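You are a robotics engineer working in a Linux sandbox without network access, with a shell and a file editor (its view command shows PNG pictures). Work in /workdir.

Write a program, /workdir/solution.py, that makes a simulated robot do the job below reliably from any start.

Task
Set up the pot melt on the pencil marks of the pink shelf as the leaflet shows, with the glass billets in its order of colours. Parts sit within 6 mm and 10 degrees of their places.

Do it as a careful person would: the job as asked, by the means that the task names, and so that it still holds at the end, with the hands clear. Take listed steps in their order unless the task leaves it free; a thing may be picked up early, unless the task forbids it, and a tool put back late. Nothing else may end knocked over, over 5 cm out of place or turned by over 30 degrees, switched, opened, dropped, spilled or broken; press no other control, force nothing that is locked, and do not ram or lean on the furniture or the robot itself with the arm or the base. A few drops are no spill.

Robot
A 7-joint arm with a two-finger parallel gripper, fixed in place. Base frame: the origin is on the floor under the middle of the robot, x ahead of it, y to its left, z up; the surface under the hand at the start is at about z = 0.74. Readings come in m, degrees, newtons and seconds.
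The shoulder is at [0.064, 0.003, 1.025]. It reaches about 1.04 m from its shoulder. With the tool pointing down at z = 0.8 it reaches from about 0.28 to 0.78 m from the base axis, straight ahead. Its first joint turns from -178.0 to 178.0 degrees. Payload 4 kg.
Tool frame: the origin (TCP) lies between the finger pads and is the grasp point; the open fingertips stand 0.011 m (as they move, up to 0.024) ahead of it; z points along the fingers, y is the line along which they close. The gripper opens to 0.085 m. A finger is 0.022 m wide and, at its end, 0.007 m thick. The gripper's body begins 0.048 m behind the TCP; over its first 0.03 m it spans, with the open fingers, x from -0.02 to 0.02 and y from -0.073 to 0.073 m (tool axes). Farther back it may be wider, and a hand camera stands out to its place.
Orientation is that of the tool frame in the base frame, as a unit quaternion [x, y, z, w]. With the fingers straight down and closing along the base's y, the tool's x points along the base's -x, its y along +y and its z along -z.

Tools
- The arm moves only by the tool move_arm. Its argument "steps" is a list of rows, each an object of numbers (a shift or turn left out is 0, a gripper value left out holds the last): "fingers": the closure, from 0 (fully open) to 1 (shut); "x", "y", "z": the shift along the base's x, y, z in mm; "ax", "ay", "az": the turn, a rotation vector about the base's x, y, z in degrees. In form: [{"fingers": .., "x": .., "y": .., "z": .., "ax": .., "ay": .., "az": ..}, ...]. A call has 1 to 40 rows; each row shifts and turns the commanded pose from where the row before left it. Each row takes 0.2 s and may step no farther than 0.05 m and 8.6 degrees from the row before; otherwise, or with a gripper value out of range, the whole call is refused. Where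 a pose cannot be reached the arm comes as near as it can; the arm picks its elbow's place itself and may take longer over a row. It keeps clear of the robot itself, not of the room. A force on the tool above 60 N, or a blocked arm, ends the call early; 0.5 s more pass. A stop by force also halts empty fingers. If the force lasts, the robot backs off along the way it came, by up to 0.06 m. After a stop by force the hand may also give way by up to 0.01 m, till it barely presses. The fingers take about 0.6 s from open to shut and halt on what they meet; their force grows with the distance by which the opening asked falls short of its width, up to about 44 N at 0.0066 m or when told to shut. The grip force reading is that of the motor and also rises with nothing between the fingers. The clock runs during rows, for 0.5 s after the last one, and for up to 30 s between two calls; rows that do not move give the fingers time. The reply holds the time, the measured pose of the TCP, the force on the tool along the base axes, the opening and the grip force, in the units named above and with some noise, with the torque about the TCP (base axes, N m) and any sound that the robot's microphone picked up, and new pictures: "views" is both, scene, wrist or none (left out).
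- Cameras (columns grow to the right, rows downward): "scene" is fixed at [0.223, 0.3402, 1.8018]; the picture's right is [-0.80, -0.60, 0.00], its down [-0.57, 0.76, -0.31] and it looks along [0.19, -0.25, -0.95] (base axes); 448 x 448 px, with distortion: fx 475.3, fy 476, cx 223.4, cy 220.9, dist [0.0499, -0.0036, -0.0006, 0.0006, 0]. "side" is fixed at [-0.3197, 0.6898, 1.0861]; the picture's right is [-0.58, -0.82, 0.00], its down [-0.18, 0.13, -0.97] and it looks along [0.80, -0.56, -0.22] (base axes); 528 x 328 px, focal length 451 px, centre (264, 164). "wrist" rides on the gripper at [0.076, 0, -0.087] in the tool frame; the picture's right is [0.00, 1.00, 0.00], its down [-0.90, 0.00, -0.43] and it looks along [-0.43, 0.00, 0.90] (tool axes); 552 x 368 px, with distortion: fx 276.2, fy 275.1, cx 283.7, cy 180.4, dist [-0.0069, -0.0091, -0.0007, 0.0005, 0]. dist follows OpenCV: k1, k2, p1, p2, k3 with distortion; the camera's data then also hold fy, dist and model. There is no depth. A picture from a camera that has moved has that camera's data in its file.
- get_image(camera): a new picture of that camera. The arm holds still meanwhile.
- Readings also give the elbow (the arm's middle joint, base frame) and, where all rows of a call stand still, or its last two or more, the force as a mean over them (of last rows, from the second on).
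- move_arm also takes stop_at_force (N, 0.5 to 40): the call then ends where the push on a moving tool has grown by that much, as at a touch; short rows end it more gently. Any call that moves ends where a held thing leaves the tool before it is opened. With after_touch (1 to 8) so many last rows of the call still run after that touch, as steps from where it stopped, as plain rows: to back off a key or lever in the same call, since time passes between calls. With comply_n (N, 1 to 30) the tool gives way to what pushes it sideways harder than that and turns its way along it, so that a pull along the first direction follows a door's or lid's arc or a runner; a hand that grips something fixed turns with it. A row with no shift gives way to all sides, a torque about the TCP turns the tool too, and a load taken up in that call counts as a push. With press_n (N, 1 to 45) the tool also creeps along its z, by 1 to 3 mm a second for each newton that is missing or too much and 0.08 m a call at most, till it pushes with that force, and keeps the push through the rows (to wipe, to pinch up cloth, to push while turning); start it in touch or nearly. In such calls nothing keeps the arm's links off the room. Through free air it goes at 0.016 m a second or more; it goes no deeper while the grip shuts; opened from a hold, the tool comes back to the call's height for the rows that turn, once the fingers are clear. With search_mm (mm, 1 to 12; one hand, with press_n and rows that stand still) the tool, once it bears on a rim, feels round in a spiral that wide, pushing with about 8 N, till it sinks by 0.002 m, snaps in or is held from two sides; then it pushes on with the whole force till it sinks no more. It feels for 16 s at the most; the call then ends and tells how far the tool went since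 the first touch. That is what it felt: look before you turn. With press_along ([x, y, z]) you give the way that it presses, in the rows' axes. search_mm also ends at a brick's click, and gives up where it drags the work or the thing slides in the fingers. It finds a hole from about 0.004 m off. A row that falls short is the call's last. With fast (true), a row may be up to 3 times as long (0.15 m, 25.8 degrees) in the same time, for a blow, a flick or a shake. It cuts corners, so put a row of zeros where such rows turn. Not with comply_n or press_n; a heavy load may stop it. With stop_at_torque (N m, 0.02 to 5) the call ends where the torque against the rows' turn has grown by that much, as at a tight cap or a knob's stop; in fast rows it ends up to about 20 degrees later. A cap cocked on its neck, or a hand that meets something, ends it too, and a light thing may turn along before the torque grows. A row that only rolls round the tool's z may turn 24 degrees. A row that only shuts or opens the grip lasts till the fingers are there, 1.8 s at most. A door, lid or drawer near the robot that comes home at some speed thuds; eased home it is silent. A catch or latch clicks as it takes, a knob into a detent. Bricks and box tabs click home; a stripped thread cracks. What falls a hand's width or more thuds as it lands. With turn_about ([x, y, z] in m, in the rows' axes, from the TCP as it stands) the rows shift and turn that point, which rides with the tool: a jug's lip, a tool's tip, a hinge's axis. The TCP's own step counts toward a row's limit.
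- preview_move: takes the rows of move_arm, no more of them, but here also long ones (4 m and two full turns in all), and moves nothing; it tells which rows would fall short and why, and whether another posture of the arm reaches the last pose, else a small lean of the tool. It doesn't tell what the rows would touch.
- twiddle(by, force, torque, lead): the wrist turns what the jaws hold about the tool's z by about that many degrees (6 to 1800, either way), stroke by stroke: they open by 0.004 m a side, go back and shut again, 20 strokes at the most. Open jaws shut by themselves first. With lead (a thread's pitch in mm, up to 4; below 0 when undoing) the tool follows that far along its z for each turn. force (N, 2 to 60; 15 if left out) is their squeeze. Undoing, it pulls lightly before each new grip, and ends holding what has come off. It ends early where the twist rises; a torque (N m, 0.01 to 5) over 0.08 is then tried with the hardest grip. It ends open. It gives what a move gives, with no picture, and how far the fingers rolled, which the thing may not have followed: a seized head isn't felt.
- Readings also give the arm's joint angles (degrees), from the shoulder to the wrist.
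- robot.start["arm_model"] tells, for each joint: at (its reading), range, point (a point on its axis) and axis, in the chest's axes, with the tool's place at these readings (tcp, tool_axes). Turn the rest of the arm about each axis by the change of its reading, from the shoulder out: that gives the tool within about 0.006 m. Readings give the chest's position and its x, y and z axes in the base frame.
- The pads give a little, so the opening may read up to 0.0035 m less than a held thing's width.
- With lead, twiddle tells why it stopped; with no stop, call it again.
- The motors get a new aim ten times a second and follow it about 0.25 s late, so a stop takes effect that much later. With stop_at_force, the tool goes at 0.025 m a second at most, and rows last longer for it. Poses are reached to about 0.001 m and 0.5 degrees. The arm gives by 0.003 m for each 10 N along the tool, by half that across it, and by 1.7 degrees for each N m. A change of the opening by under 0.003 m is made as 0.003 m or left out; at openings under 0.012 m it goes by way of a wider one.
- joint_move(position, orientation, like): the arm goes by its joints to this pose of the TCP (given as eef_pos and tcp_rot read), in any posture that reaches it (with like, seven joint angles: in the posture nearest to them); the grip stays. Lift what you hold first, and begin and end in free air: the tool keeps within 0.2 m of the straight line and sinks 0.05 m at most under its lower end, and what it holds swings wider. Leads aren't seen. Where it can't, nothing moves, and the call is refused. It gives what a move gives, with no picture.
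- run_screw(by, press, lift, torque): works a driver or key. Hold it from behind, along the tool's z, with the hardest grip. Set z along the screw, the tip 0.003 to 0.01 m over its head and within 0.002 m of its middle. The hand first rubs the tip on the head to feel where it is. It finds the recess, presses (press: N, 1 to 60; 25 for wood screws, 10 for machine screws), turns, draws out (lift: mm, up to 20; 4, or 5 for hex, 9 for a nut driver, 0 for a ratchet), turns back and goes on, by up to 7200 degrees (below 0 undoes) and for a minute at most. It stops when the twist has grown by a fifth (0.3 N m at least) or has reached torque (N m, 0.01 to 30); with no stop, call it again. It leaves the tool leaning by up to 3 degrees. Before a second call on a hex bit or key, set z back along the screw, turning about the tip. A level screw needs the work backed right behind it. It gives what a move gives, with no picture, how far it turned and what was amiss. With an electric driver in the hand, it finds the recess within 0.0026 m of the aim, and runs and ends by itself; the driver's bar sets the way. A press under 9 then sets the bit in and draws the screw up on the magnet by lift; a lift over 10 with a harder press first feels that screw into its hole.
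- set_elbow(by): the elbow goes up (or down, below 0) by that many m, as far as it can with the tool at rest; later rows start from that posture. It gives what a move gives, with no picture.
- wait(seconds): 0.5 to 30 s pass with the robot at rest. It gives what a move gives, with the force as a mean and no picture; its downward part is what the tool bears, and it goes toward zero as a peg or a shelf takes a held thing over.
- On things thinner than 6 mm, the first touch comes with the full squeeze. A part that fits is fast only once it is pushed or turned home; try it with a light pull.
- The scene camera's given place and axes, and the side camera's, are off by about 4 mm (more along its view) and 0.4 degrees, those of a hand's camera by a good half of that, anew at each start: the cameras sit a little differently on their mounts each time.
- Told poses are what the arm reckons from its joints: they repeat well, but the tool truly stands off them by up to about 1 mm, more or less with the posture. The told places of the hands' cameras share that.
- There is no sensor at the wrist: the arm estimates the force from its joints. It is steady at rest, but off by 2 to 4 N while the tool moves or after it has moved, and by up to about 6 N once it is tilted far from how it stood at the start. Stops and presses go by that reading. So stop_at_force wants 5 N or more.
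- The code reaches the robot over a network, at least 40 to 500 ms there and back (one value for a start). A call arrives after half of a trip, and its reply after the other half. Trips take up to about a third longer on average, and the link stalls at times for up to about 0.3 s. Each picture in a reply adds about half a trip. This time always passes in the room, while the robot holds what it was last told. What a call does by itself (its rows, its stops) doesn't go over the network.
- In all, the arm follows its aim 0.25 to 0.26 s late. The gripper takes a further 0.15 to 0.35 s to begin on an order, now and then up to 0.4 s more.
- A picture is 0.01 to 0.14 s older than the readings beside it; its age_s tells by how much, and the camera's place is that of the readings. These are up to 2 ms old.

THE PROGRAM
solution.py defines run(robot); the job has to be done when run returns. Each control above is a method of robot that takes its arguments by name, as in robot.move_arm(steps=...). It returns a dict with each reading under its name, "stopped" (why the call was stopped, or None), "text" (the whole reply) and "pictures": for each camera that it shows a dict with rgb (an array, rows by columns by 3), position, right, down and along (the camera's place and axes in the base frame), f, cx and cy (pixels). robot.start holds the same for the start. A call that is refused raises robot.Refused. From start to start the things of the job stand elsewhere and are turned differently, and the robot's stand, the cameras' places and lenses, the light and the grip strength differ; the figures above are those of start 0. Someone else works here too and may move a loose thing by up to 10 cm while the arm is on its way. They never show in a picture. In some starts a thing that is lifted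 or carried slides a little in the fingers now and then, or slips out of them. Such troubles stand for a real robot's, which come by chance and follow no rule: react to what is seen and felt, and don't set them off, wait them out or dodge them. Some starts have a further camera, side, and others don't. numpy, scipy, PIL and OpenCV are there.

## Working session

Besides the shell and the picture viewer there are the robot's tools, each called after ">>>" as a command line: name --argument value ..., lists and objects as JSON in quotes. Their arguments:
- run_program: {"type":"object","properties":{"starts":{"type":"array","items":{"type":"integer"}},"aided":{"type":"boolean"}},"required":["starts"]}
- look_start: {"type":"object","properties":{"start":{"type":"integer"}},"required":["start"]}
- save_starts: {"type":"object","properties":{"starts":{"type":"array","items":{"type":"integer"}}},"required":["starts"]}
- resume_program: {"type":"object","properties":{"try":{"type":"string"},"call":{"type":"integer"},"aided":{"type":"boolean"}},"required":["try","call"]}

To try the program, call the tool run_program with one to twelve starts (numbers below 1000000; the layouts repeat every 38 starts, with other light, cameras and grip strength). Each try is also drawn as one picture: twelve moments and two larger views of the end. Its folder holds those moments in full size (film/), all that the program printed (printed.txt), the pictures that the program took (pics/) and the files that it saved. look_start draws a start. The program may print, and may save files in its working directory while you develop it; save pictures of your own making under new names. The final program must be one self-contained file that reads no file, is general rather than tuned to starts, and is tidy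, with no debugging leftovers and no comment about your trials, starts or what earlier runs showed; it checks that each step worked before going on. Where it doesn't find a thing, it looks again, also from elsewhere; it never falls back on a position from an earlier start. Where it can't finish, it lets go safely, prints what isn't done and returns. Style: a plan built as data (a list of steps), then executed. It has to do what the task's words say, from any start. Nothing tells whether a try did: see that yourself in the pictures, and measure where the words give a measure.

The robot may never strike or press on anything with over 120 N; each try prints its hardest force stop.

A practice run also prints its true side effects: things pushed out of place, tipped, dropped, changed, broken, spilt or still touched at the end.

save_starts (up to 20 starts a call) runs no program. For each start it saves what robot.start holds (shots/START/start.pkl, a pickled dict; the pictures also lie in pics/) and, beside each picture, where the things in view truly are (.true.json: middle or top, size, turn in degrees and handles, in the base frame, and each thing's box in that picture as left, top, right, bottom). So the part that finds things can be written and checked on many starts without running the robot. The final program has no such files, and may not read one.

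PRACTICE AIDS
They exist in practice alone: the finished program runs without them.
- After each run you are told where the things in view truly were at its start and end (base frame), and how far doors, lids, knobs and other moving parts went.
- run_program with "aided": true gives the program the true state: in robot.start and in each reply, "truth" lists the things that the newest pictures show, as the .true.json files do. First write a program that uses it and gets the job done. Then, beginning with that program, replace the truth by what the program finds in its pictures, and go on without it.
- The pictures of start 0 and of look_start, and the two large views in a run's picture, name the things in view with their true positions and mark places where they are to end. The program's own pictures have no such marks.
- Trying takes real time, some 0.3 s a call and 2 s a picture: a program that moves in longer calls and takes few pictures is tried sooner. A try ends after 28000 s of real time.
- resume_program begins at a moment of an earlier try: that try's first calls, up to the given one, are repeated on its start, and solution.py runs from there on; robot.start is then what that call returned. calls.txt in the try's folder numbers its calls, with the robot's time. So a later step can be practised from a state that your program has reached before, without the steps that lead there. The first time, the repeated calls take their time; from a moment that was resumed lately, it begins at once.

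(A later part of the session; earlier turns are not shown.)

```bash
cd /workdir && cat src/b_scene.py
```

```text
def read_colours(view, leaflet):
    """The billets' colours from left to right in the leaflet's picture from above, or None."""
    paper = [(-1.3 * PLAN_SCALE * SHELF.half[0], 0, 0)]
    spots = np.array([(x * PLAN_SCALE, 0, 0) for x in CRUCIBLE.wells] + paper) + PLAN_VIEW
    pixels = view.project(apply(leaflet.pose, spots))
    seen = view.lookup(tints(view), pixels)
    errors = np.linalg.norm((seen[:-1] - seen[-1])[:, None] - list(INK_TINTS.values()), axis=2)
    wells, inks = linear_sum_assignment(errors)
    return [list(INK_TINTS)[ink] for ink in inks] if errors[wells, inks].max() < 0.4 else None


def landings(thing, others):
    """Poses that a falling thing may end in: on top of the others, or leaning with its low end on the ground."""
    leans = (90,) if thing.shape in SMALL else (10, 20) if thing.shape.wall else (10, 20, 32, 45)
    tilts = [np.zeros(3)] + [axis * lean * DEG for lean in leans for axis in circle(8) @ thing.pose[:3, :3].T]
    shifts = [np.zeros(3), *circle(6) * 0.011, *circle(12) * 0.022]
    for tilt, shift in itertools.product(tilts, shifts):
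        pose = frame(thing.pose[:3, 3] + shift + UP * 0.05, turn(tilt) @ thing.pose[:3, :3])
        for ground in (others, [other for other in others if other.shape is SHELF]):
            for _ in range(8):
                points = apply(pose, surface(thing.shape))
                gap = min(clearance(points, ground) - 0.002, points[:, 2].min() - TABLE_Z)
                pose = moved(pose, -UP * max(gap, 0))
            yield pose


class Scene:
    """The things on the table, kept up to date from the pictures."""

    def __init__(self):
        self.things = []
        self.lost = []        # the things that have gone missing, as they were last seen
        self.table = None     # its tint

    def all(self, shape):
        return [thing for thing in self.things if thing.shape is shape]

    def others(self, thing):
        return [other for other in self.things if other is not thing]

    def missing(self):
        return [shape for shape in (SHELF, LEAFLET, *PARTS) if len(self.all(shape)) < shape.count]

    def add(self, thing):
        self.things.append(thing)
        self.lost = [lost for lost in self.lost if lost.shape in self.missing()]

    def lose(self, thing):
        self.things.remove(thing)
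        self.lost.append(thing)

    def track(self, views, thing, share=0.5):
        """Refit a thing of which the views should show that share; it is lost if they do not bear it out."""
        others = self.others(thing)
        views = [view for view in views if match(view, thing, others, 2).share > share]
        if views:
            pose, support = fit_resting(views, thing, others)
            if support < 0.5:
                self.lose(thing)
            else:
                thing.pose = pose

    def recheck(self, views, thing):
        """Follow a part that has been set down only if the views clearly show it elsewhere."""
        others = self.others(thing)
        still = fit(views, thing, others, STILL, 2)[1]
        if still < 0.8:
            guesses = [moved(thing.pose, shift) for shift in circle(6) * 0.0045]
            pose, support = best_fit(views, thing.shape, guesses, np.zeros(6), others)
            if support > max(still + 0.15, 0.75):
                thing.pose = pose
            elif still < 0.7 and thing.shape is LINER:   # caught on the ring's rim, it still half fits
                self.lose(thing)
            elif still < 0.55:
                self.track(views, thing, share=0.2)

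    def in_hand(self, view, thing, hold):
        """The pose of a held thing in the tool frame; it may have slid along the fingers, and swung."""
        shape, others = thing.shape, self.others(thing)
        swings = (0,) if shape.wall else (0, 9, -9, 18, -18, 27, -27)
        slips = list(itertools.product(swings, np.arange(0, shape.grip_depth, 0.003)))
        guesses = [view.tool @ frame(hold[:3, 3] + (0, 0, slide), turn((0, swing * DEG, 0)) @ hold[:3, :3])
                   for swing, slide in slips]
        odds = np.array([-0.28 if swing else -0.1 if slide else 0.0 for swing, slide in slips])
        pinch = view.tool @ frame((0, 0, tip_reach(view.gap) - shape.grip_depth / 2))
        if shape.wall:   # a ring that was taken leaning may be far off
            guesses += [fit([view], Thing(shape, guesses[0]), others, 2 * HELD_RING, reach, pinch)[0]
                        for reach in (8, 16, 24)]
            odds = np.r_[odds, [-0.1] * 3]
        else:
            odds += overlaps(view, shape, guesses, others, self.table)
        pose, support = best_fit([view], shape, guesses, odds, others, HELD_RING if shape.wall else HELD_BOX, pinch)
        return np.linalg.inv(view.tool) @ pose if support > 0.4 else hold

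    def confirm(self, views, thing):
        """Lose the shelf or the leaflet if the views no longer show it where it was."""
        pose, size = thing.pose, thing.shape.half[0]
        self.track(views, thing, 0.4)
        off, angle = apart(pose, thing.pose)
        thing.pose = pose
        if views and all(off + angle * size > size / 35 + 2 / view.scale(pose[:3, 3]) for view in views):
            self.lose(thing)

    def find_fallen(self, views, lost):
        """Seek a lost thing on top of or leaning on the others, below where it was last seen."""
        shape, chance = lost.shape, np.random.default_rng(0)
        guesses = [lost.pose] + [pose for pose in landings(lost, self.things) if self.has_room(Thing(shape, pose))]
        for _ in range(4):
            odds = np.zeros(len(guesses))
            for view in () if shape.wall else views:
                odds += 3 / len(views) * overlaps(view, shape, guesses, self.things, self.table)
            pose, support = best_fit(views, shape, guesses, odds, self.things, FREE)
            guesses = [pose] + [nudged(pose, frame(pose[:3, 3]), chance.normal(0, FREE / 2)) for _ in range(60)]
        thing = Thing(shape, pose)
        if support > 0.75 and self.has_room(thing) \
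                and any(match(view, thing, self.things, 2).share > 0.5 for view in views):
            self.add(thing)

    def has_room(self, thing):
        """Whether a thing could be where it seems to be, with the known things about."""
        return clearance(apply(thing.pose, surface(thing.shape)), self.things) > -0.005 \
            and all(apart(thing.pose, t.pose)[0] > 0.012 for t in self.things if t.shape is not SHELF)

    def in_the_open(self, view, thing):
        """Whether most of a thing lies in a part of the picture that nothing else accounts for."""
        pixels = view.project(apply(thing.pose, surface(thing.shape)))
        taken = covered(view, self.things) | (reach_of(view.hand > 0) < 9)
        share = np.mean(view.inside(pixels) & ~view.lookup(taken, pixels))
        return share > (0.7 if thing.shape in PARTS else 0.2)

    def discover(self, views, groups=([SHELF], [LEAFLET], LARGE, SMALL)):
        """Search the views for what is missing, the large things first."""
        for group in groups:
            shapes = [shape for shape in group if shape in self.missing()]
            for view in views if shapes else ():
                view.masks = colour_masks(view, self.table)
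            for value, thing in search(views, shapes, self.things) if shapes else ():
                if value > 0.15 and thing.shape in self.missing() and self.has_room(thing) \
                        and any(self.in_the_open(view, thing) for view in views):
                    self.add(thing)
            if SHELF in self.missing():
                break
```

```bash
cd /workdir && cat src/d_job.py
```

```text
# ---------------------------------------------------------------- the job

HIGH_Z = 1.12             # for the TCP: clear of the leaflet
CARRY_Z = 0.805           # for the lowest point of the hand and its load: clear of loose parts
ACCEPT, KEEP, ASKEW = 0.003, 0.0045, 7 * DEG   # how far a part may seem off: when just set, later, in its turn
SPARE_ROUNDS = 30
NUDGES = [np.zeros(3)] * 2 + list(circle(5) * 0.0012) + list(-circle(5) * 0.0025)
HOOK_TILT = 8 * DEG       # of the liner as it enters the ring
HOOK_PATH = [(-0.007, 0.006), (-0.007, -0.005), (0.003, -0.005), (0.002, -0.020)]   # its low edge: outward, upward


@dataclass
class Load:
    thing: Thing
    grip: Grip
    hold: np.ndarray          # the thing's pose in the tool frame
    origin: np.ndarray        # where it was taken from


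class Job:
    def __init__(self, robot):
        self.arm, self.scene = Arm(robot), Scene()
        self.mount = np.eye(4)
        self.shelf = self.load = None
        self.right = None     # the direction in which the leaflet's left-to-right runs on the shelf
        self.spots = []       # where the parts stood at first, those near the shelf first
        self.plan = []

    # ---- moving

    def travel(self, goal, gap=None):
        """Go to a pose by the lowest route that keeps the hand and its load clear of everything."""
        arm, load = self.arm, self.load
        points = np.vstack([hand_points(round(opening, 3)) for opening in {arm.gap, gap or arm.gap}])
        if load:
            points = np.vstack([points, apply(load.hold, surface(load.thing.shape))])
        things = self.scene.others(load and load.thing)
        ends = [apply(pose, points) for pose in (arm.pose, goal)]
        start_room, goal_room = (room(end, things) for end in ends)
        floor = CARRY_Z + max(pose[2, 3] - end[:, 2].min() for pose, end in zip((arm.pose, goal), ends))
        heights = floor + np.array([0, 0.03, 0.06, 0.09, 0.13, 0.2, 0.3]) if self.scene.all(LEAFLET) else [HIGH_Z]
        for height, radius in itertools.product(heights, (1, 0.55, 0.42)) if goal_room > 0.002 else ():
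            poses = arm.route(goal, height, radius)
            if all(room(apply(pose, points), things) > min(start_room, goal_room) - 0.001 for pose in poses):
                return arm.follow(poses, gap)
        arm.missed.append(goal)
        raise Setback("there is no clear way for the hand")

    def rise(self, height):
        """Go straight up, and inward only after that, where the reach needs it."""
        pose = self.arm.pose
        self.arm.follow([self.arm.within_reach(moved(pose, UP * z)) for z in np.linspace(0, height, 5)[1:]])

    def above(self, point, height, roll=0):
        bearing, radius = self.arm.polar(frame(point))[:2]
        return self.arm.within_reach(self.arm.from_polar(bearing, radius, height, roll=roll * DEG))

    # ---- looking

    def view(self):
        return View(self.arm.picture(), self.arm.pose, self.arm.gap, self.mount)

    def views_from(self, poses):
        """Pictures from those of the poses that the hand can get to."""
        views = []
        for pose in poses:
            if room(apply(pose, hand_points(FULL_GAP)), self.scene.things) >= 0.015:
                self.travel(pose)
                views.append(self.view())
        return views

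    def update(self, views, watched=None):
        """Follow the loose things in the views, and search them for what is missing."""
        scene, resting = self.scene, [step.part for step in self.plan] + [self.load and self.load.thing]
        for thing in list(scene.things):
            if thing.shape not in PARTS:
                scene.confirm(views, thing)
            elif thing is watched:
                scene.track(views, thing, share=0.2)
            elif thing not in resting:
                scene.track(views, thing)
        scene.discover(views)

    def survey_poses(self, far, near, lean=20):
        """Poses high over the table, at so many degrees to either side of the shelf."""
        middle = self.arm.polar(self.shelf.pose)[0]
        return ([self.arm.from_polar(middle + a * DEG, 0.6, HIGH_Z, lean * DEG) for a in far]
                + [self.arm.from_polar(middle + a * DEG, 0.42, HIGH_Z) for a in near])

    def find_shelf(self):
        """Find the shelf, and use it to correct the camera's mount; returns the views taken."""
        arm, scene, views = self.arm, self.scene, []
        start = arm.polar(arm.pose)[0]
        for swing in (0, 35, -35, -70, 70, 105, -105, -17, 17, 52, -52):
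            if not scene.all(SHELF):
                views += self.views_from([arm.from_polar(start + swing * DEG, 0.55, HIGH_Z, 15 * DEG)])
                scene.table = table_tint(views)
                scene.discover(views[-1:], [[SHELF]])
        if not scene.all(SHELF):
            raise Setback("the shelf is not in sight")
        self.shelf = scene.all(SHELF)[0]
        views = self.views_from(self.survey_poses((40, 0, -40), (-28, 28)))
        scene.table = table_tint(views)
        views += self.views_from([self.above(self.shelf.pose[:3, 3], 0.93, roll) for roll in (-100, 0, 100)])
        self.mount, support = calibrate(views, self.shelf, scene.others(self.shelf))
        if support < 0.6:
            scene.lose(self.shelf)
            raise Setback("the shelf's marks are not where they should be")
        return views

    def find_missing(self):
        """Look where missing things were last seen, then over the whole table, then on top of the others."""
        scene = self.scene
        rounds = [[self.above(lost.pose[:3, 3], height, roll) for height, roll in ((0.97, -50), (1.03, 50))]
                  for lost in scene.lost[::-1] if scene.all(LEAFLET)]
        rounds += [self.survey_poses((20, -20), (0,)), self.survey_poses((10, -10), (), lean=33)]
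        rounds += [self.survey_poses([far], [near]) for far, near in ((-60, -50), (60, 50), (90, 80), (-90, -80))]
        for poses in rounds:
            if scene.missing():
                self.update(self.views_from(poses))
        for lost in scene.lost[::-1]:
            if lost in scene.lost and lost.shape in PARTS and scene.all(LEAFLET):
                views = self.views_from([self.above(lost.pose[:3, 3], 1.0, roll) for roll in (-110, -40, 40, 110)])
                if views:
                    scene.find_fallen(views, lost)

    def read_leaflet(self):
        """The billets' colours from left to right, read from close by."""
        for leaflet in self.scene.all(LEAFLET):
            bearing, radius, height = self.arm.polar(frame(apply(leaflet.pose, np.array(PLAN_VIEW))))[:3]
            for roll, back in ((135, 0.13), (-135, 0.15), (90, 0.18)):
                tool = self.arm.from_polar(bearing, radius, height, 25 * DEG, 0, roll * DEG)
                for view in self.views_from([self.arm.within_reach(moved(tool, -back * tool[:3, 2]))]):
                    pose, support = fit([view], leaflet, self.scene.others(leaflet), reach=8)
                    colours = support > 0.6 and read_colours(view, Thing(LEAFLET, pose))
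                    if colours:
                        leaflet.pose, self.right = pose, pose[:3, 0]
                        return colours
            self.scene.lose(leaflet)
        raise Setback("the leaflet could not be read")

    def inspect(self):
        """Look the set-up over from two sides, and follow the parts that are no longer as they were set."""
        scene = self.scene
        views = self.views_from([self.above(self.shelf.pose[:3, 3], 1.0, roll) for roll in (-70, 70)])
        for thing in [step.part for step in self.plan if step.part in scene.things]:
            scene.recheck(views, thing)
        self.update(views)
        self.pending()
        for lost, step in itertools.product(scene.lost, self.plan):   # it may have dropped into a place
            if lost in scene.lost and step.shape.size == lost.shape.size and step.is_open():
                thing = Thing(lost.shape, self.goal(step))
                if np.hypot(*(thing.pose - lost.pose)[:2, 3]) < 0.012:
                    thing.pose, support = fit(views, thing, scene.things, 4 * STILL if step.in_well() else FLAT)
                    if support > 0.72:
                        scene.add(thing)

    # ---- the plan

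    def goal(self, step):
        """The pose in which a step's part belongs."""
        shelf = self.shelf.pose
        if shelf[:3, 0] @ self.right < 0:
            shelf = shelf @ frame(axes=turn(UP * np.pi))
        self.right = shelf[:3, 0]
        pose = shelf @ frame(step.place + UP * (SHELF.half[2] + step.shape.half[2]))
        if step.in_well():   # it goes with the crucible
            pose_of_socket = self.goal(step.socket)
            actual = min((step.socket.part.pose @ s for s in symmetries(step.socket.shape)),
                         key=lambda p: apart(p, pose_of_socket)[1])
            pose = actual @ np.linalg.inv(pose_of_socket) @ pose
        return pose

    def pending(self):
        """Match the steps with the things that are in their places; returns the first that has none."""
        for step in self.plan:
            before, step.part = step.part, None
            for thing in self.scene.all(step.shape) if step.is_open() else ():
                off, angle = misfit(step.shape, thing.pose, self.goal(step))
                if off < (KEEP if thing is before or step.in_well() else ACCEPT) and angle < ASKEW:
                    step.part = thing
        return next((step for step in self.plan if not step.part), None)

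    def in_the_way(self, shape, pose, level):
        """The parts with their middles over a level that would keep a shape from being lifted off a pose."""
        column = np.vstack([apply(pose, surface(shape)) + UP * z for z in np.arange(0, 0.1, 0.012)])
        return [thing for thing in self.scene.things if thing.shape in PARTS and thing.pose[2, 3] > level
                and clearance(column, [thing]) < 0.0045]

    def burden(self, thing):
        return self.in_the_way(thing.shape, thing.pose, thing.pose[2, 3] + 0.003)

    def perform(self, step):
        """Set a part in the step's place, or clear away one thing that prevents it."""
        goal, placed = self.goal(step), [other.part for other in self.plan]
        spare = sorted((t for t in self.scene.all(step.shape) if t not in placed),
                       key=lambda t: apart(t.pose, goal)[0])
        if not spare:
            raise Setback(f"no {step.shape.name} is in sight")
        socket = step.socket and step.socket.part
        blockers = [t for t in self.in_the_way(step.shape, goal, goal[2, 3] - step.shape.half[2])
                    if t not in (spare[0], socket)]
        if blockers:
            self.put_aside(blockers)
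        elif not any(self.transfer(t, partial(self.goal, step), socket) for t in spare if not self.burden(t)):
            self.dig_out(spare[0], placed)

    def dig_out(self, thing, placed):
        """Move aside a thing that cannot be taken to its place, or a loose neighbour; placed ones only at need."""
        points = apply(thing.pose, surface(thing.shape))
        for _ in range(6):
            near = [t for t in self.scene.things if t.shape in PARTS and clearance(points, [t]) < 0.04]
            near.sort(key=lambda t: (t in placed, t is not thing, -t.pose[2, 3]))
            if self.put_aside(near) not in placed:
                break

    def free_places(self, thing):
        """Poses for a thing on free spots of the table: upright; failing that, a long one on its end,
        so that the next grip can right it; failing that, as it lies but turned."""
        shape, others = thing.shape, self.scene.others(thing)

        def free(attitudes_at):
            poses = [frame((*spot[:2, 3], TABLE_Z + half_height(shape, frame(axes=axes))), axes)
                     for spot in self.spots for axes in attitudes_at(spot)]
            return [pose for pose in poses if clearance(apply(pose, surface(shape)), others) > 0.013]

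        upright = free(lambda spot: [spot[:3, :3]])
        yield from upright
        if not is_upright(thing):
            headings = (0, 180, 90, 270, 45, 135, 225, 315) if shape in (BAR, CRUCIBLE) else ()
            for pose in free(lambda spot: [turn(UP * (self.arm.polar(spot)[0] + heading * DEG)) @ stances(shape)[-1]
                                           for heading in headings])[:32]:
                if any(choose_grip(self.arm, Thing(shape, pose), goal, others) for goal in upright):
                    yield pose
            yield from free(lambda spot: [turn(UP * a * DEG) @ thing.pose[:3, :3] for a in (90, 45)])[:8]

    def put_aside(self, things):
        """Move the first of the things that can be moved, or what lies on it, to a free spot; returns that."""
        for thing in things:
            while self.burden(thing):
                thing = self.burden(thing)[0]
            if any(self.transfer(thing, pose.copy) for pose in self.free_places(thing)):
                return thing
        raise Setback(f"the {things[0].shape.name} cannot be taken")

    # ---- handling a part

    def transfer(self, thing, goal, socket=None):
        """Take a thing to the pose that goal() gives; False if no grip will do for that."""
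        choice = choose_grip(self.arm, thing, goal(), self.scene.others(thing))
        if choice:
            grip, symmetry = choice
            self.pick(thing, grip)
            self.set_down(lambda: goal() @ symmetry, socket)
            self.let_go()
            views = [self.view()]
            self.update(views, watched=thing)
            if thing in self.scene.things:
                self.scene.recheck(views, thing)
            if thing not in self.scene.things:
                raise Setback(f"the {thing.shape.name} did not stay where it was set down")
        return bool(choice)

    def pick(self, thing, grip):
        arm, shape, relation = self.arm, thing.shape, np.linalg.inv(thing.pose) @ grip.tool
        over = UP * (shape.grip_depth + 0.008)
        back = arm.within_reach(moved(grip.tool, -0.12 * grip.tool[:3, 2]))
        if hand_room(back, grip.gap, self.scene.things) < 0.012:
            back = arm.within_reach(moved(grip.tool, UP * 0.12))
        for close in (False, True):
            self.travel(moved(thing.pose @ relation, over) if close else back, grip.gap)
            self.update([self.view()], watched=thing)
            tool = thing.pose @ relation
            if thing not in self.scene.things or apart(tool, grip.tool)[1] > 30 * DEG \
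                    or hand_room(tool, grip.gap, self.scene.others(thing)) < 0.001:
                raise Setback(f"the {shape.name} or a thing next to it is not where it was")
        arm.settle(moved(tool, over))
        if not arm.feel([tool], 0.005):
            raise Setback(f"the fingers met something on their way to the {shape.name}")
        arm.grip(0)
        if not -min(grip.width / 2, 0.004) < arm.gap - grip.width < 0.003 + shape.grip_depth * grip.skew:
            arm.grip(grip.gap)
            self.scene.lose(thing)
            raise Setback(f"the fingers did not close on the {shape.name}")
        hold = np.linalg.inv(arm.pose) @ tool @ grip.hold
        self.load = Load(thing, grip, moved(hold, (0, grip.hold[1, 3] - hold[1, 3], 0)), thing.pose)
        self.rise(0.065)

    def set_down(self, goal, socket=None):
        """Lower the load till it rests at the pose that goal() gives; where it catches, try again."""
        arm, load, scene = self.arm, self.load, self.scene
        into_ring = socket is not None and socket.shape is RING
        entry = RING.size[2] if into_ring else WELL_DEPTH if socket else 0.0

        def tool(height):
            return moved(goal() @ np.linalg.inv(load.hold), UP * height)

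        def height():
            return (arm.pose @ load.hold - goal())[2, 3]

        self.travel(tool(entry + 0.035))
        for nudge in NUDGES if socket else NUDGES[:2]:
            view = self.view()
            load.hold = scene.in_hand(view, load.thing, load.hold)
            load.thing.pose = arm.pose @ load.hold
            self.update([view], watched=socket)
            if self.shelf not in scene.things or socket not in scene.things + [None]:
                raise Setback(f"the place for the {load.thing.shape.name} has shifted")
            if apart(arm.pose, tool(0))[1] > 6 * DEG:
                self.travel(tool(entry + 0.035))
            if into_ring:
                seat, ready = tool(-0.012), self.hook_in(goal(), socket, view, nudge)
            else:
                seat, ready = moved(tool(-0.012), nudge), self.line_up(moved(tool(entry + 0.006), nudge))
            for _ in range(2):
                if ready and height() > 0.002 and self.holding():
                    arm.feel([seat], 0.002)
            if not self.holding():
                raise Setback(f"the {load.thing.shape.name} slipped out")
            if height() < 0.012:
                load.thing.pose = moved(arm.pose @ load.hold, -UP * height())
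                return
            if nudge.any() and height() > entry + 0.006:   # it does not sit in the fingers as it seems to
                break
            self.rise(entry + 0.035 - height() if into_ring else 0.012)
        raise Setback(f"the {load.thing.shape.name} would not go into its place")

    def line_up(self, pose):
        """Come straight down to a pose and take exact aim there; False if something is in the way."""
        arm = self.arm
        spare = max(arm.pose[2, 3] - pose[2, 3], 0)
        arm.settle(moved(pose, UP * spare))
        clear = spare < 0.006 or arm.feel([pose], 0.005)
        if clear:
            arm.settle(pose)
        return clear

    def hook_in(self, goal, ring, view, nudge):
        """Dip the liner's near edge into the ring and draw it against the wall, so that the far edge
        clears the rim; then level it over its goal, which centres the ring too. False if it caught."""
        relation = np.linalg.inv(self.load.hold)
        outward = unit((goal @ relation - goal)[:3, 3] * (1, 1, 0))
        edge = frame(goal[:3, 3] + outward * LINER.half[0] - UP * LINER.half[2])
        tilted = nudged(goal, edge, np.r_[0, 0, RING.size[2], np.cross(UP, outward) * HOOK_TILT]) @ relation
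        seen, _ = fit([view], ring, self.scene.others(ring), LEVEL, 2)   # at the distance that its size gives
        aim = (seen - goal)[:3, 3] * (1, 1, 0) + nudge
        path = [moved(tilted, aim + outward * out + UP * up) for out, up in HOOK_PATH]
        seated = self.line_up(path[0]) and self.arm.feel(path[1:] + [moved(goal @ relation, UP * 0.004)], 0.002, 9)
        if seated:
            ring.pose = moved(ring.pose, (goal - ring.pose)[:3, 3] * (1, 1, 0))
        return seated

    def holding(self):
        return self.load is not None and self.arm.gap > 0.0015

    def let_go(self):
        load, self.load = self.load, None
        if load:
            self.arm.grip(load.grip.width + RELEASE)
        self.rise(0.13 if load and is_on_end(load.thing) and load.thing.shape in LARGE else 0.1)

    def recover(self):
        """After a setback: put back what is held, and take the hand up and away."""
        load = self.load
        if self.holding():
            try:
                self.rise(0.03)
                self.set_down(load.origin.copy)
            except Setback:
                if self.holding():
                    self.arm.feel([moved(self.arm.pose, UP * (TABLE_Z - self.arm.pose[2, 3]))], 0.003)
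        if load:
            load.thing.pose = self.arm.pose @ load.hold
            self.scene.lose(load.thing)
        self.let_go()

    # ---- the whole

    def straighten(self):
        """Go up and take the elbow-up posture; where the robot refuses that, farther to the front."""
        arm = self.arm
        start, _, _, _, _, roll = arm.polar(arm.pose)
        for bearing in (start, start / 2, 0.0):
            self.travel(arm.from_polar(bearing, 0.42, HIGH_Z, roll=roll))
            with contextlib.suppress(Setback):
                return arm.unwind(arm.from_polar(bearing, 0.42, HIGH_Z))

    def prepare(self):
        """Make sure that the shelf, the parts and the plan are known."""
        if self.shelf not in self.scene.things:
            self.update(self.find_shelf())
            if self.plan:
                self.inspect()
        self.find_missing()
        if not self.plan:
            self.plan = build_plan(self.read_leaflet())
            self.spots = sorted((thing.pose for thing in self.scene.things if thing.shape in PARTS),
                                key=lambda spot: apart(spot, self.shelf.pose)[0])

    def execute(self):
        """Work through the plan; returns the labels of the steps that are not done."""
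        troubled, last_trouble, repeats = True, None, 0
        for _ in range(sum(shape.count for shape in PARTS) + SPARE_ROUNDS):
            try:
                if troubled:
                    self.straighten()
                    if any(step.part for step in self.plan):
                        self.inspect()
                troubled = False
                self.prepare()
                if not self.pending():
                    self.inspect()
                    if not self.pending():
                        break
                    continue
                self.perform(self.pending())
                last_trouble = None
            except (Setback, ValueError) as trouble:   # the latter from a fit with nothing to go on
                print("Setback:", trouble)
                repeats = repeats + 1 if str(trouble) == last_trouble else 1
                troubled, last_trouble = True, str(trouble)
                with contextlib.suppress(Setback, ValueError):
                    self.recover()
                if repeats == 4:
                    break
        self.pending()
        return [step.label for step in self.plan if not step.part] if self.plan else ["all steps"]


def run(robot):
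    undone = Job(robot).execute()
    print("Not done: " + "; ".join(undone) if undone else "The pot melt is set up.")
```

```bash
cd /workdir && cat src/c_arm.py
```

```text
# ---------------------------------------------------------------- the arm

TOOL_DOWN = np.diag([1.0, -1.0, -1.0])
RELEASE = 0.008           # how much the fingers open to let go


class Arm:
    """Moves the tool to poses, and knows which of them the elbow-up posture reaches."""

    def __init__(self, robot):
        self.robot, self.reading = robot, robot.start
        model = robot.start["arm_model"]
        points = np.array(model["point"])
        self.shoulder = np.r_[points[0, :2], points[1, 2]] + robot.start["chest position"]
        self.upper = np.linalg.norm(points[3] - points[1])
        self.fore = np.linalg.norm(points[5] - points[3])
        self.hand = np.linalg.norm(model["tcp"] - points[5])
        self.missed = []      # poses that it turned out not to reach

    @property
    def pose(self):
        return frame(self.reading["eef_pos"], Rotation.from_quat(self.reading["tcp_rot"]).as_matrix())

    @property
    def gap(self):
        return self.reading["finger_gap"]

    def joints(self, pose):
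        """Joint angles (2, 4, 5, 6 and 7) for a tool pose, or None out of reach."""
        offset = pose[:3, 3] - self.hand * pose[:3, 2] - self.shoulder
        length, a, b = np.linalg.norm(offset), self.upper, self.fore
        if not a - b < length < a + b:
            return None
        outward = unit(offset * (1, 1, 0))
        lift = np.arccos(offset[2] / length) - np.arccos((a * a + length ** 2 - b * b) / (2 * a * length))
        elbow = np.arccos((length ** 2 - a * a - b * b) / (2 * a * b))
        forearm = outward * np.sin(lift + elbow) + UP * np.cos(lift + elbow)
        below = outward * np.cos(lift + elbow) - UP * np.sin(lift + elbow)
        x, y, z = pose[:3, :3].T
        return np.array([lift, elbow, np.arctan2(z @ np.cross(UP, outward), z @ below),
                         np.arccos(np.clip(z @ forearm, -1, 1)), np.arctan2(forearm @ y, forearm @ x)])

    def strain(self, pose):
        """0 for an easy pose, 1 at the end of what the joints should be asked for."""
        joints = self.joints(pose)
        if joints is None or any(np.all(np.less(apart(pose, other), (0.13, 20 * DEG))) for other in self.missed):
            return np.inf
        _, elbow, swivel, bend, roll = joints / DEG
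        return max(0.0, (35 - elbow) / 21, (elbow - 130) / 11, (abs(swivel) - 60) / 30,
                   (25 - bend) / 13, (bend - 98) / 14, (abs(roll) - 100) / 55)

    def within_reach(self, pose):
        """The pose, shifted toward or away from the shoulder if the elbow needs that."""
        offset = pose[:3, 3] - self.hand * pose[:3, 2] - self.shoulder
        spans = [np.sqrt(max(self.upper ** 2 + self.fore ** 2 - offset[2] ** 2
                             + 2 * self.upper * self.fore * np.cos(elbow * DEG), 0)) for elbow in (139, 17)]
        radius = np.hypot(*offset[:2])
        return moved(pose, unit(offset * (1, 1, 0)) * (np.clip(radius, *spans) - radius))

    def polar(self, pose):
        """A pose as bearing, radius, height, lean (outward, sideways) and roll."""
        offset = pose[:3, 3] - self.shoulder
        bearing = np.arctan2(offset[1], offset[0])
        axes = turn(-UP * bearing) @ pose[:3, :3]
        lean = unit(axes[:2, 2]) * np.arccos(np.clip(-axes[2, 2], -1, 1))
        x = turn((-lean[1], lean[0], 0)) @ axes[:, 0]
        return np.array([bearing, np.hypot(*offset[:2]), pose[2, 3], *lean, np.arctan2(x[1], x[0])])

    def from_polar(self, bearing, radius, height, outward=0.0, sideways=0.0, roll=0.0):
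        about = turn(UP * bearing)
        return frame(self.shoulder * (1, 1, 0) + about @ (radius, 0, height),
                     about @ turn((sideways, -outward, 0)) @ turn(UP * roll) @ TOOL_DOWN)

    def route(self, goal, height, radius):
        """Poses that rise to a height, swing round inside a radius and come down at the goal."""
        ends = [self.polar(self.pose), self.polar(goal)]
        raised = [np.r_[e[:2], max(e[2], height), e[3:]] for e in ends]
        inside = [np.r_[e[0], min(e[1], radius), e[2:]] for e in raised]
        corners = [ends[0], raised[0], inside[0], inside[1], raised[1], ends[1]]
        poses = []
        for a, b in zip(corners, corners[1:]):
            change = np.abs(b - a) / (0.04 / max(a[1], b[1]), 0.04, 0.04, 0.13, 0.13, 0.13)
            count = int(np.ceil(np.linalg.norm(change) - 1e-6))
            poses += [self.within_reach(self.from_polar(*(a + (b - a) * (k + 1) / count))) for k in range(count)]
        return poses[:-1] + [goal]

    def rows(self, poses, stride):
        rows, last = [], self.pose
        for pose in poses:
            shift, angles = pose[:3, 3] - last[:3, 3], turn_vector(pose @ np.linalg.inv(last)) / DEG
            count = int(np.ceil(max(np.linalg.norm(shift) / stride, np.linalg.norm(angles) / 8.4, 1e-6)))
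            values = np.r_[shift * 1000, angles] / count
            rows += [dict(zip(("x", "y", "z", "ax", "ay", "az"), map(float, values)))] * count
            last = pose
        return rows

    def call(self, control, **arguments):
        try:
            self.reading = control(**arguments)
        except self.robot.Refused as refusal:
            raise Setback(f"the robot refused a move: {refusal}") from refusal

    def send(self, rows, **options):
        """Run the rows; False if they were stopped."""
        for first in range(0, len(rows), 40):
            self.call(self.robot.move_arm, steps=rows[first:first + 40], **options)
            if self.reading["stopped"]:
                return False
        return True

    def follow(self, poses, gap=None):
        rows = self.rows(poses, 0.049)
        if gap is not None:
            rows[0] = dict(rows[0], fingers=1 - gap / FULL_GAP)
        if not self.send(rows + [{}]):
            raise Setback("the move was stopped: " + self.reading["stopped"])
        off, angle = apart(self.pose, poses[-1])
        if off > 0.008 or angle > 3 * DEG:
            self.missed.append(poses[-1])
            raise Setback("the arm fell short of its goal")

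    def settle(self, goal):
        """Go straight to a pose nearby, and take out what is left over."""
        for _ in range(3):
            off, angle = apart(self.pose, goal)
            if off < 0.0005 and angle < 0.35 * DEG:
                break
            self.follow([goal])

    def feel(self, poses, stride, force=6):
        """Go through the poses, but stop at a touch; True if nothing was touched."""
        return self.send(self.rows(poses, stride), stop_at_force=force)

    def grip(self, gap):
        self.send([{"fingers": float(np.clip(1 - gap / FULL_GAP, 0, 1))}])

    def unwind(self, pose):
        """Take the elbow-up posture, high above the table."""
        lift, elbow, _, bend, _ = self.joints(pose) / DEG
        like = [self.polar(pose)[0] / DEG, lift, 0, elbow, 0, bend, 0]
        self.call(self.robot.joint_move, position=pose[:3, 3].tolist(), like=[float(q) for q in like],
                  orientation=Rotation.from_matrix(pose[:3, :3]).as_quat().tolist())

    def picture(self):
        return self.robot.get_image(camera="wrist")["pictures"]["wrist"]


# ---------------------------------------------------------------- choosing grips

@dataclass
class Grip:
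    tool: np.ndarray          # the tool's pose at the part
    hold: np.ndarray          # the part's pose in the tool frame, once the pads have squared it up
    width: float              # of the part between the pads
    skew: float               # the angle between the pads and the part's faces as they close
    cost: float
    gap: float = 0.0          # the opening on the way down


def grip_sites(thing):
    """Places to pinch: (point, closing direction, direction of approach, width, cost)."""
    shape, pose = thing.shape, thing.pose
    if shape.wall:
        for direction in circle(24) @ pose[:3, :3].T:
            point = pose[:3, 3] + direction * (shape.half[0] - shape.wall / 2)
            yield point, direction, -np.sign(pose[2, 2]) * pose[:3, 2], shape.wall, 0.0
            if abs(pose[2, 2]) < 0.99:   # where the tool cannot lean as the ring does
                yield point, direction, unit(direction * direction[2] - UP), shape.wall, 3.0
        return
    length = int(np.argmax(shape.size))
    spare = shape.half[length] - 0.012
    offsets = [0.0] if is_on_end(thing) else spare * np.array([0, 0.25, -0.25, 0.5, -0.5, 0.8, -0.8])
    for axis, across in enumerate(pose[:3, :3].T):
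        if shape.size[axis] < 0.06 and abs(across[2]) < 0.7:
            approaches = [unit(across * across[2] - UP)]
            if shape in LARGE and is_on_end(thing):   # at its middle, from the side
                approaches = [side * np.cross(across, pose[:3, length]) for side in (1, -1)]
            for offset, approach in itertools.product([0.0] if axis == length else offsets, approaches):
                yield pose[:3, 3] + pose[:3, length] * offset, across, approach, shape.size[axis], abs(offset) * 60


def grips(thing):
    """Ways to take a thing, leaning about the closing line (pitch) or a little across it (roll)."""
    shape = thing.shape
    height = half_height(shape, thing.pose)
    pitches, rolls = ((0,), (0,)) if shape.wall else (range(-50, 55, 5), (0, 5, -5, 10, -10))
    for point, across, down, width, cost in grip_sites(thing):
        rise = np.min(shape.half / np.maximum(np.abs(down @ thing.pose[:3, :3]), 1e-6))
        depth = min(shape.grip_depth, 2 * min(rise, height) - 0.002)
        middle = point - down * (rise - depth / 2)
        for sign, pitch, roll in itertools.product((1, -1), pitches, rolls):
            z = turn(across * pitch * DEG) @ down
            square = np.stack([np.cross(sign * across, z), sign * across, z], 1)
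            position = middle + z * (depth / 2 - tip_reach(width))
            corner = depth / 2 * np.cos(pitch * DEG) + PAD_HALF_WIDTH * abs(np.sin(pitch * DEG))
            position -= down * max(corner - depth / 2, 0)
            lean = turn(np.cross(across, down) * roll * DEG)
            lift = UP * (width / 2 + 0.012) * abs(np.sin(roll * DEG)) * (depth > 2 * height - 0.005)
            tool = frame(middle + lean @ (position - middle) + lift, lean @ square)
            hold = np.linalg.inv(frame(position + lift, square)) @ thing.pose
            if tool[2, 2] < -np.cos(52 * DEG):
                yield Grip(tool, hold, width, abs(roll) * DEG, cost + abs(pitch) / 12 + abs(roll) / 2)


def room(points, things, limit=0.015):
    """The least distance from the points to the things, the table and the robot's body, up to the limit."""
    return min(clearance(points, things, limit), points[:, 2].min() - TABLE_Z + 0.004,
               np.linalg.norm(points[:, :2] - BODY_AXIS, axis=1).min() - STAND_RADIUS)


def hand_room(tool, gap, things):
    """The room that the hand has at a pose and on its way down to it."""
    points = apply(tool, hand_points(round(gap, 3)))
    return room(np.vstack([points, points[::3] + UP * 0.03]), things, 0.012)


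def choose_grip(arm, thing, goal, others):
    """The easiest way to take a thing and set it down at a goal: the grip and which of
    the shape's symmetries the thing ends in. None if there is no way."""
    best, best_cost = None, np.inf
    for grip in sorted(grips(thing), key=lambda g: g.cost):
        if grip.cost >= best_cost:
            break
        strain = max(arm.strain(grip.tool), arm.strain(moved(grip.tool, UP * (thing.shape.grip_depth + 0.008))))
        relation, endings = np.linalg.inv(grip.hold), []
        for symmetry in symmetries(thing.shape) if strain <= 1 else ():
            tool = goal @ symmetry @ relation
            lean = np.arccos(np.clip(-tool[2, 2], -1, 1)) / DEG
            end_strain = max(arm.strain(tool), arm.strain(moved(tool, UP * 0.06))) if lean < 73 else np.inf
            if end_strain <= 1:
                endings.append((grip.cost + 2 * (strain + end_strain) + max(lean - 45, 0) / 8, tool, symmetry))
        if not any(cost < best_cost for cost, _, _ in endings):
            continue
        spare, grip.gap = max((min(hand_room(grip.tool, gap, others), (gap - grip.width) / 2), gap)
                              for gap in grip.width + np.array([0.018, 0.012, 0.008, 0.005]))
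        for cost, tool, symmetry in endings if spare >= 0.002 else ():
            cost += max(0, 0.007 - spare) * 600
            end_spare = hand_room(tool, grip.width + RELEASE, others) if cost < best_cost else 0
            cost += max(0, 0.005 - end_spare) * 800
            if end_spare >= 0.001 and cost < best_cost:
                best, best_cost = (grip, symmetry), cost
    return best
```

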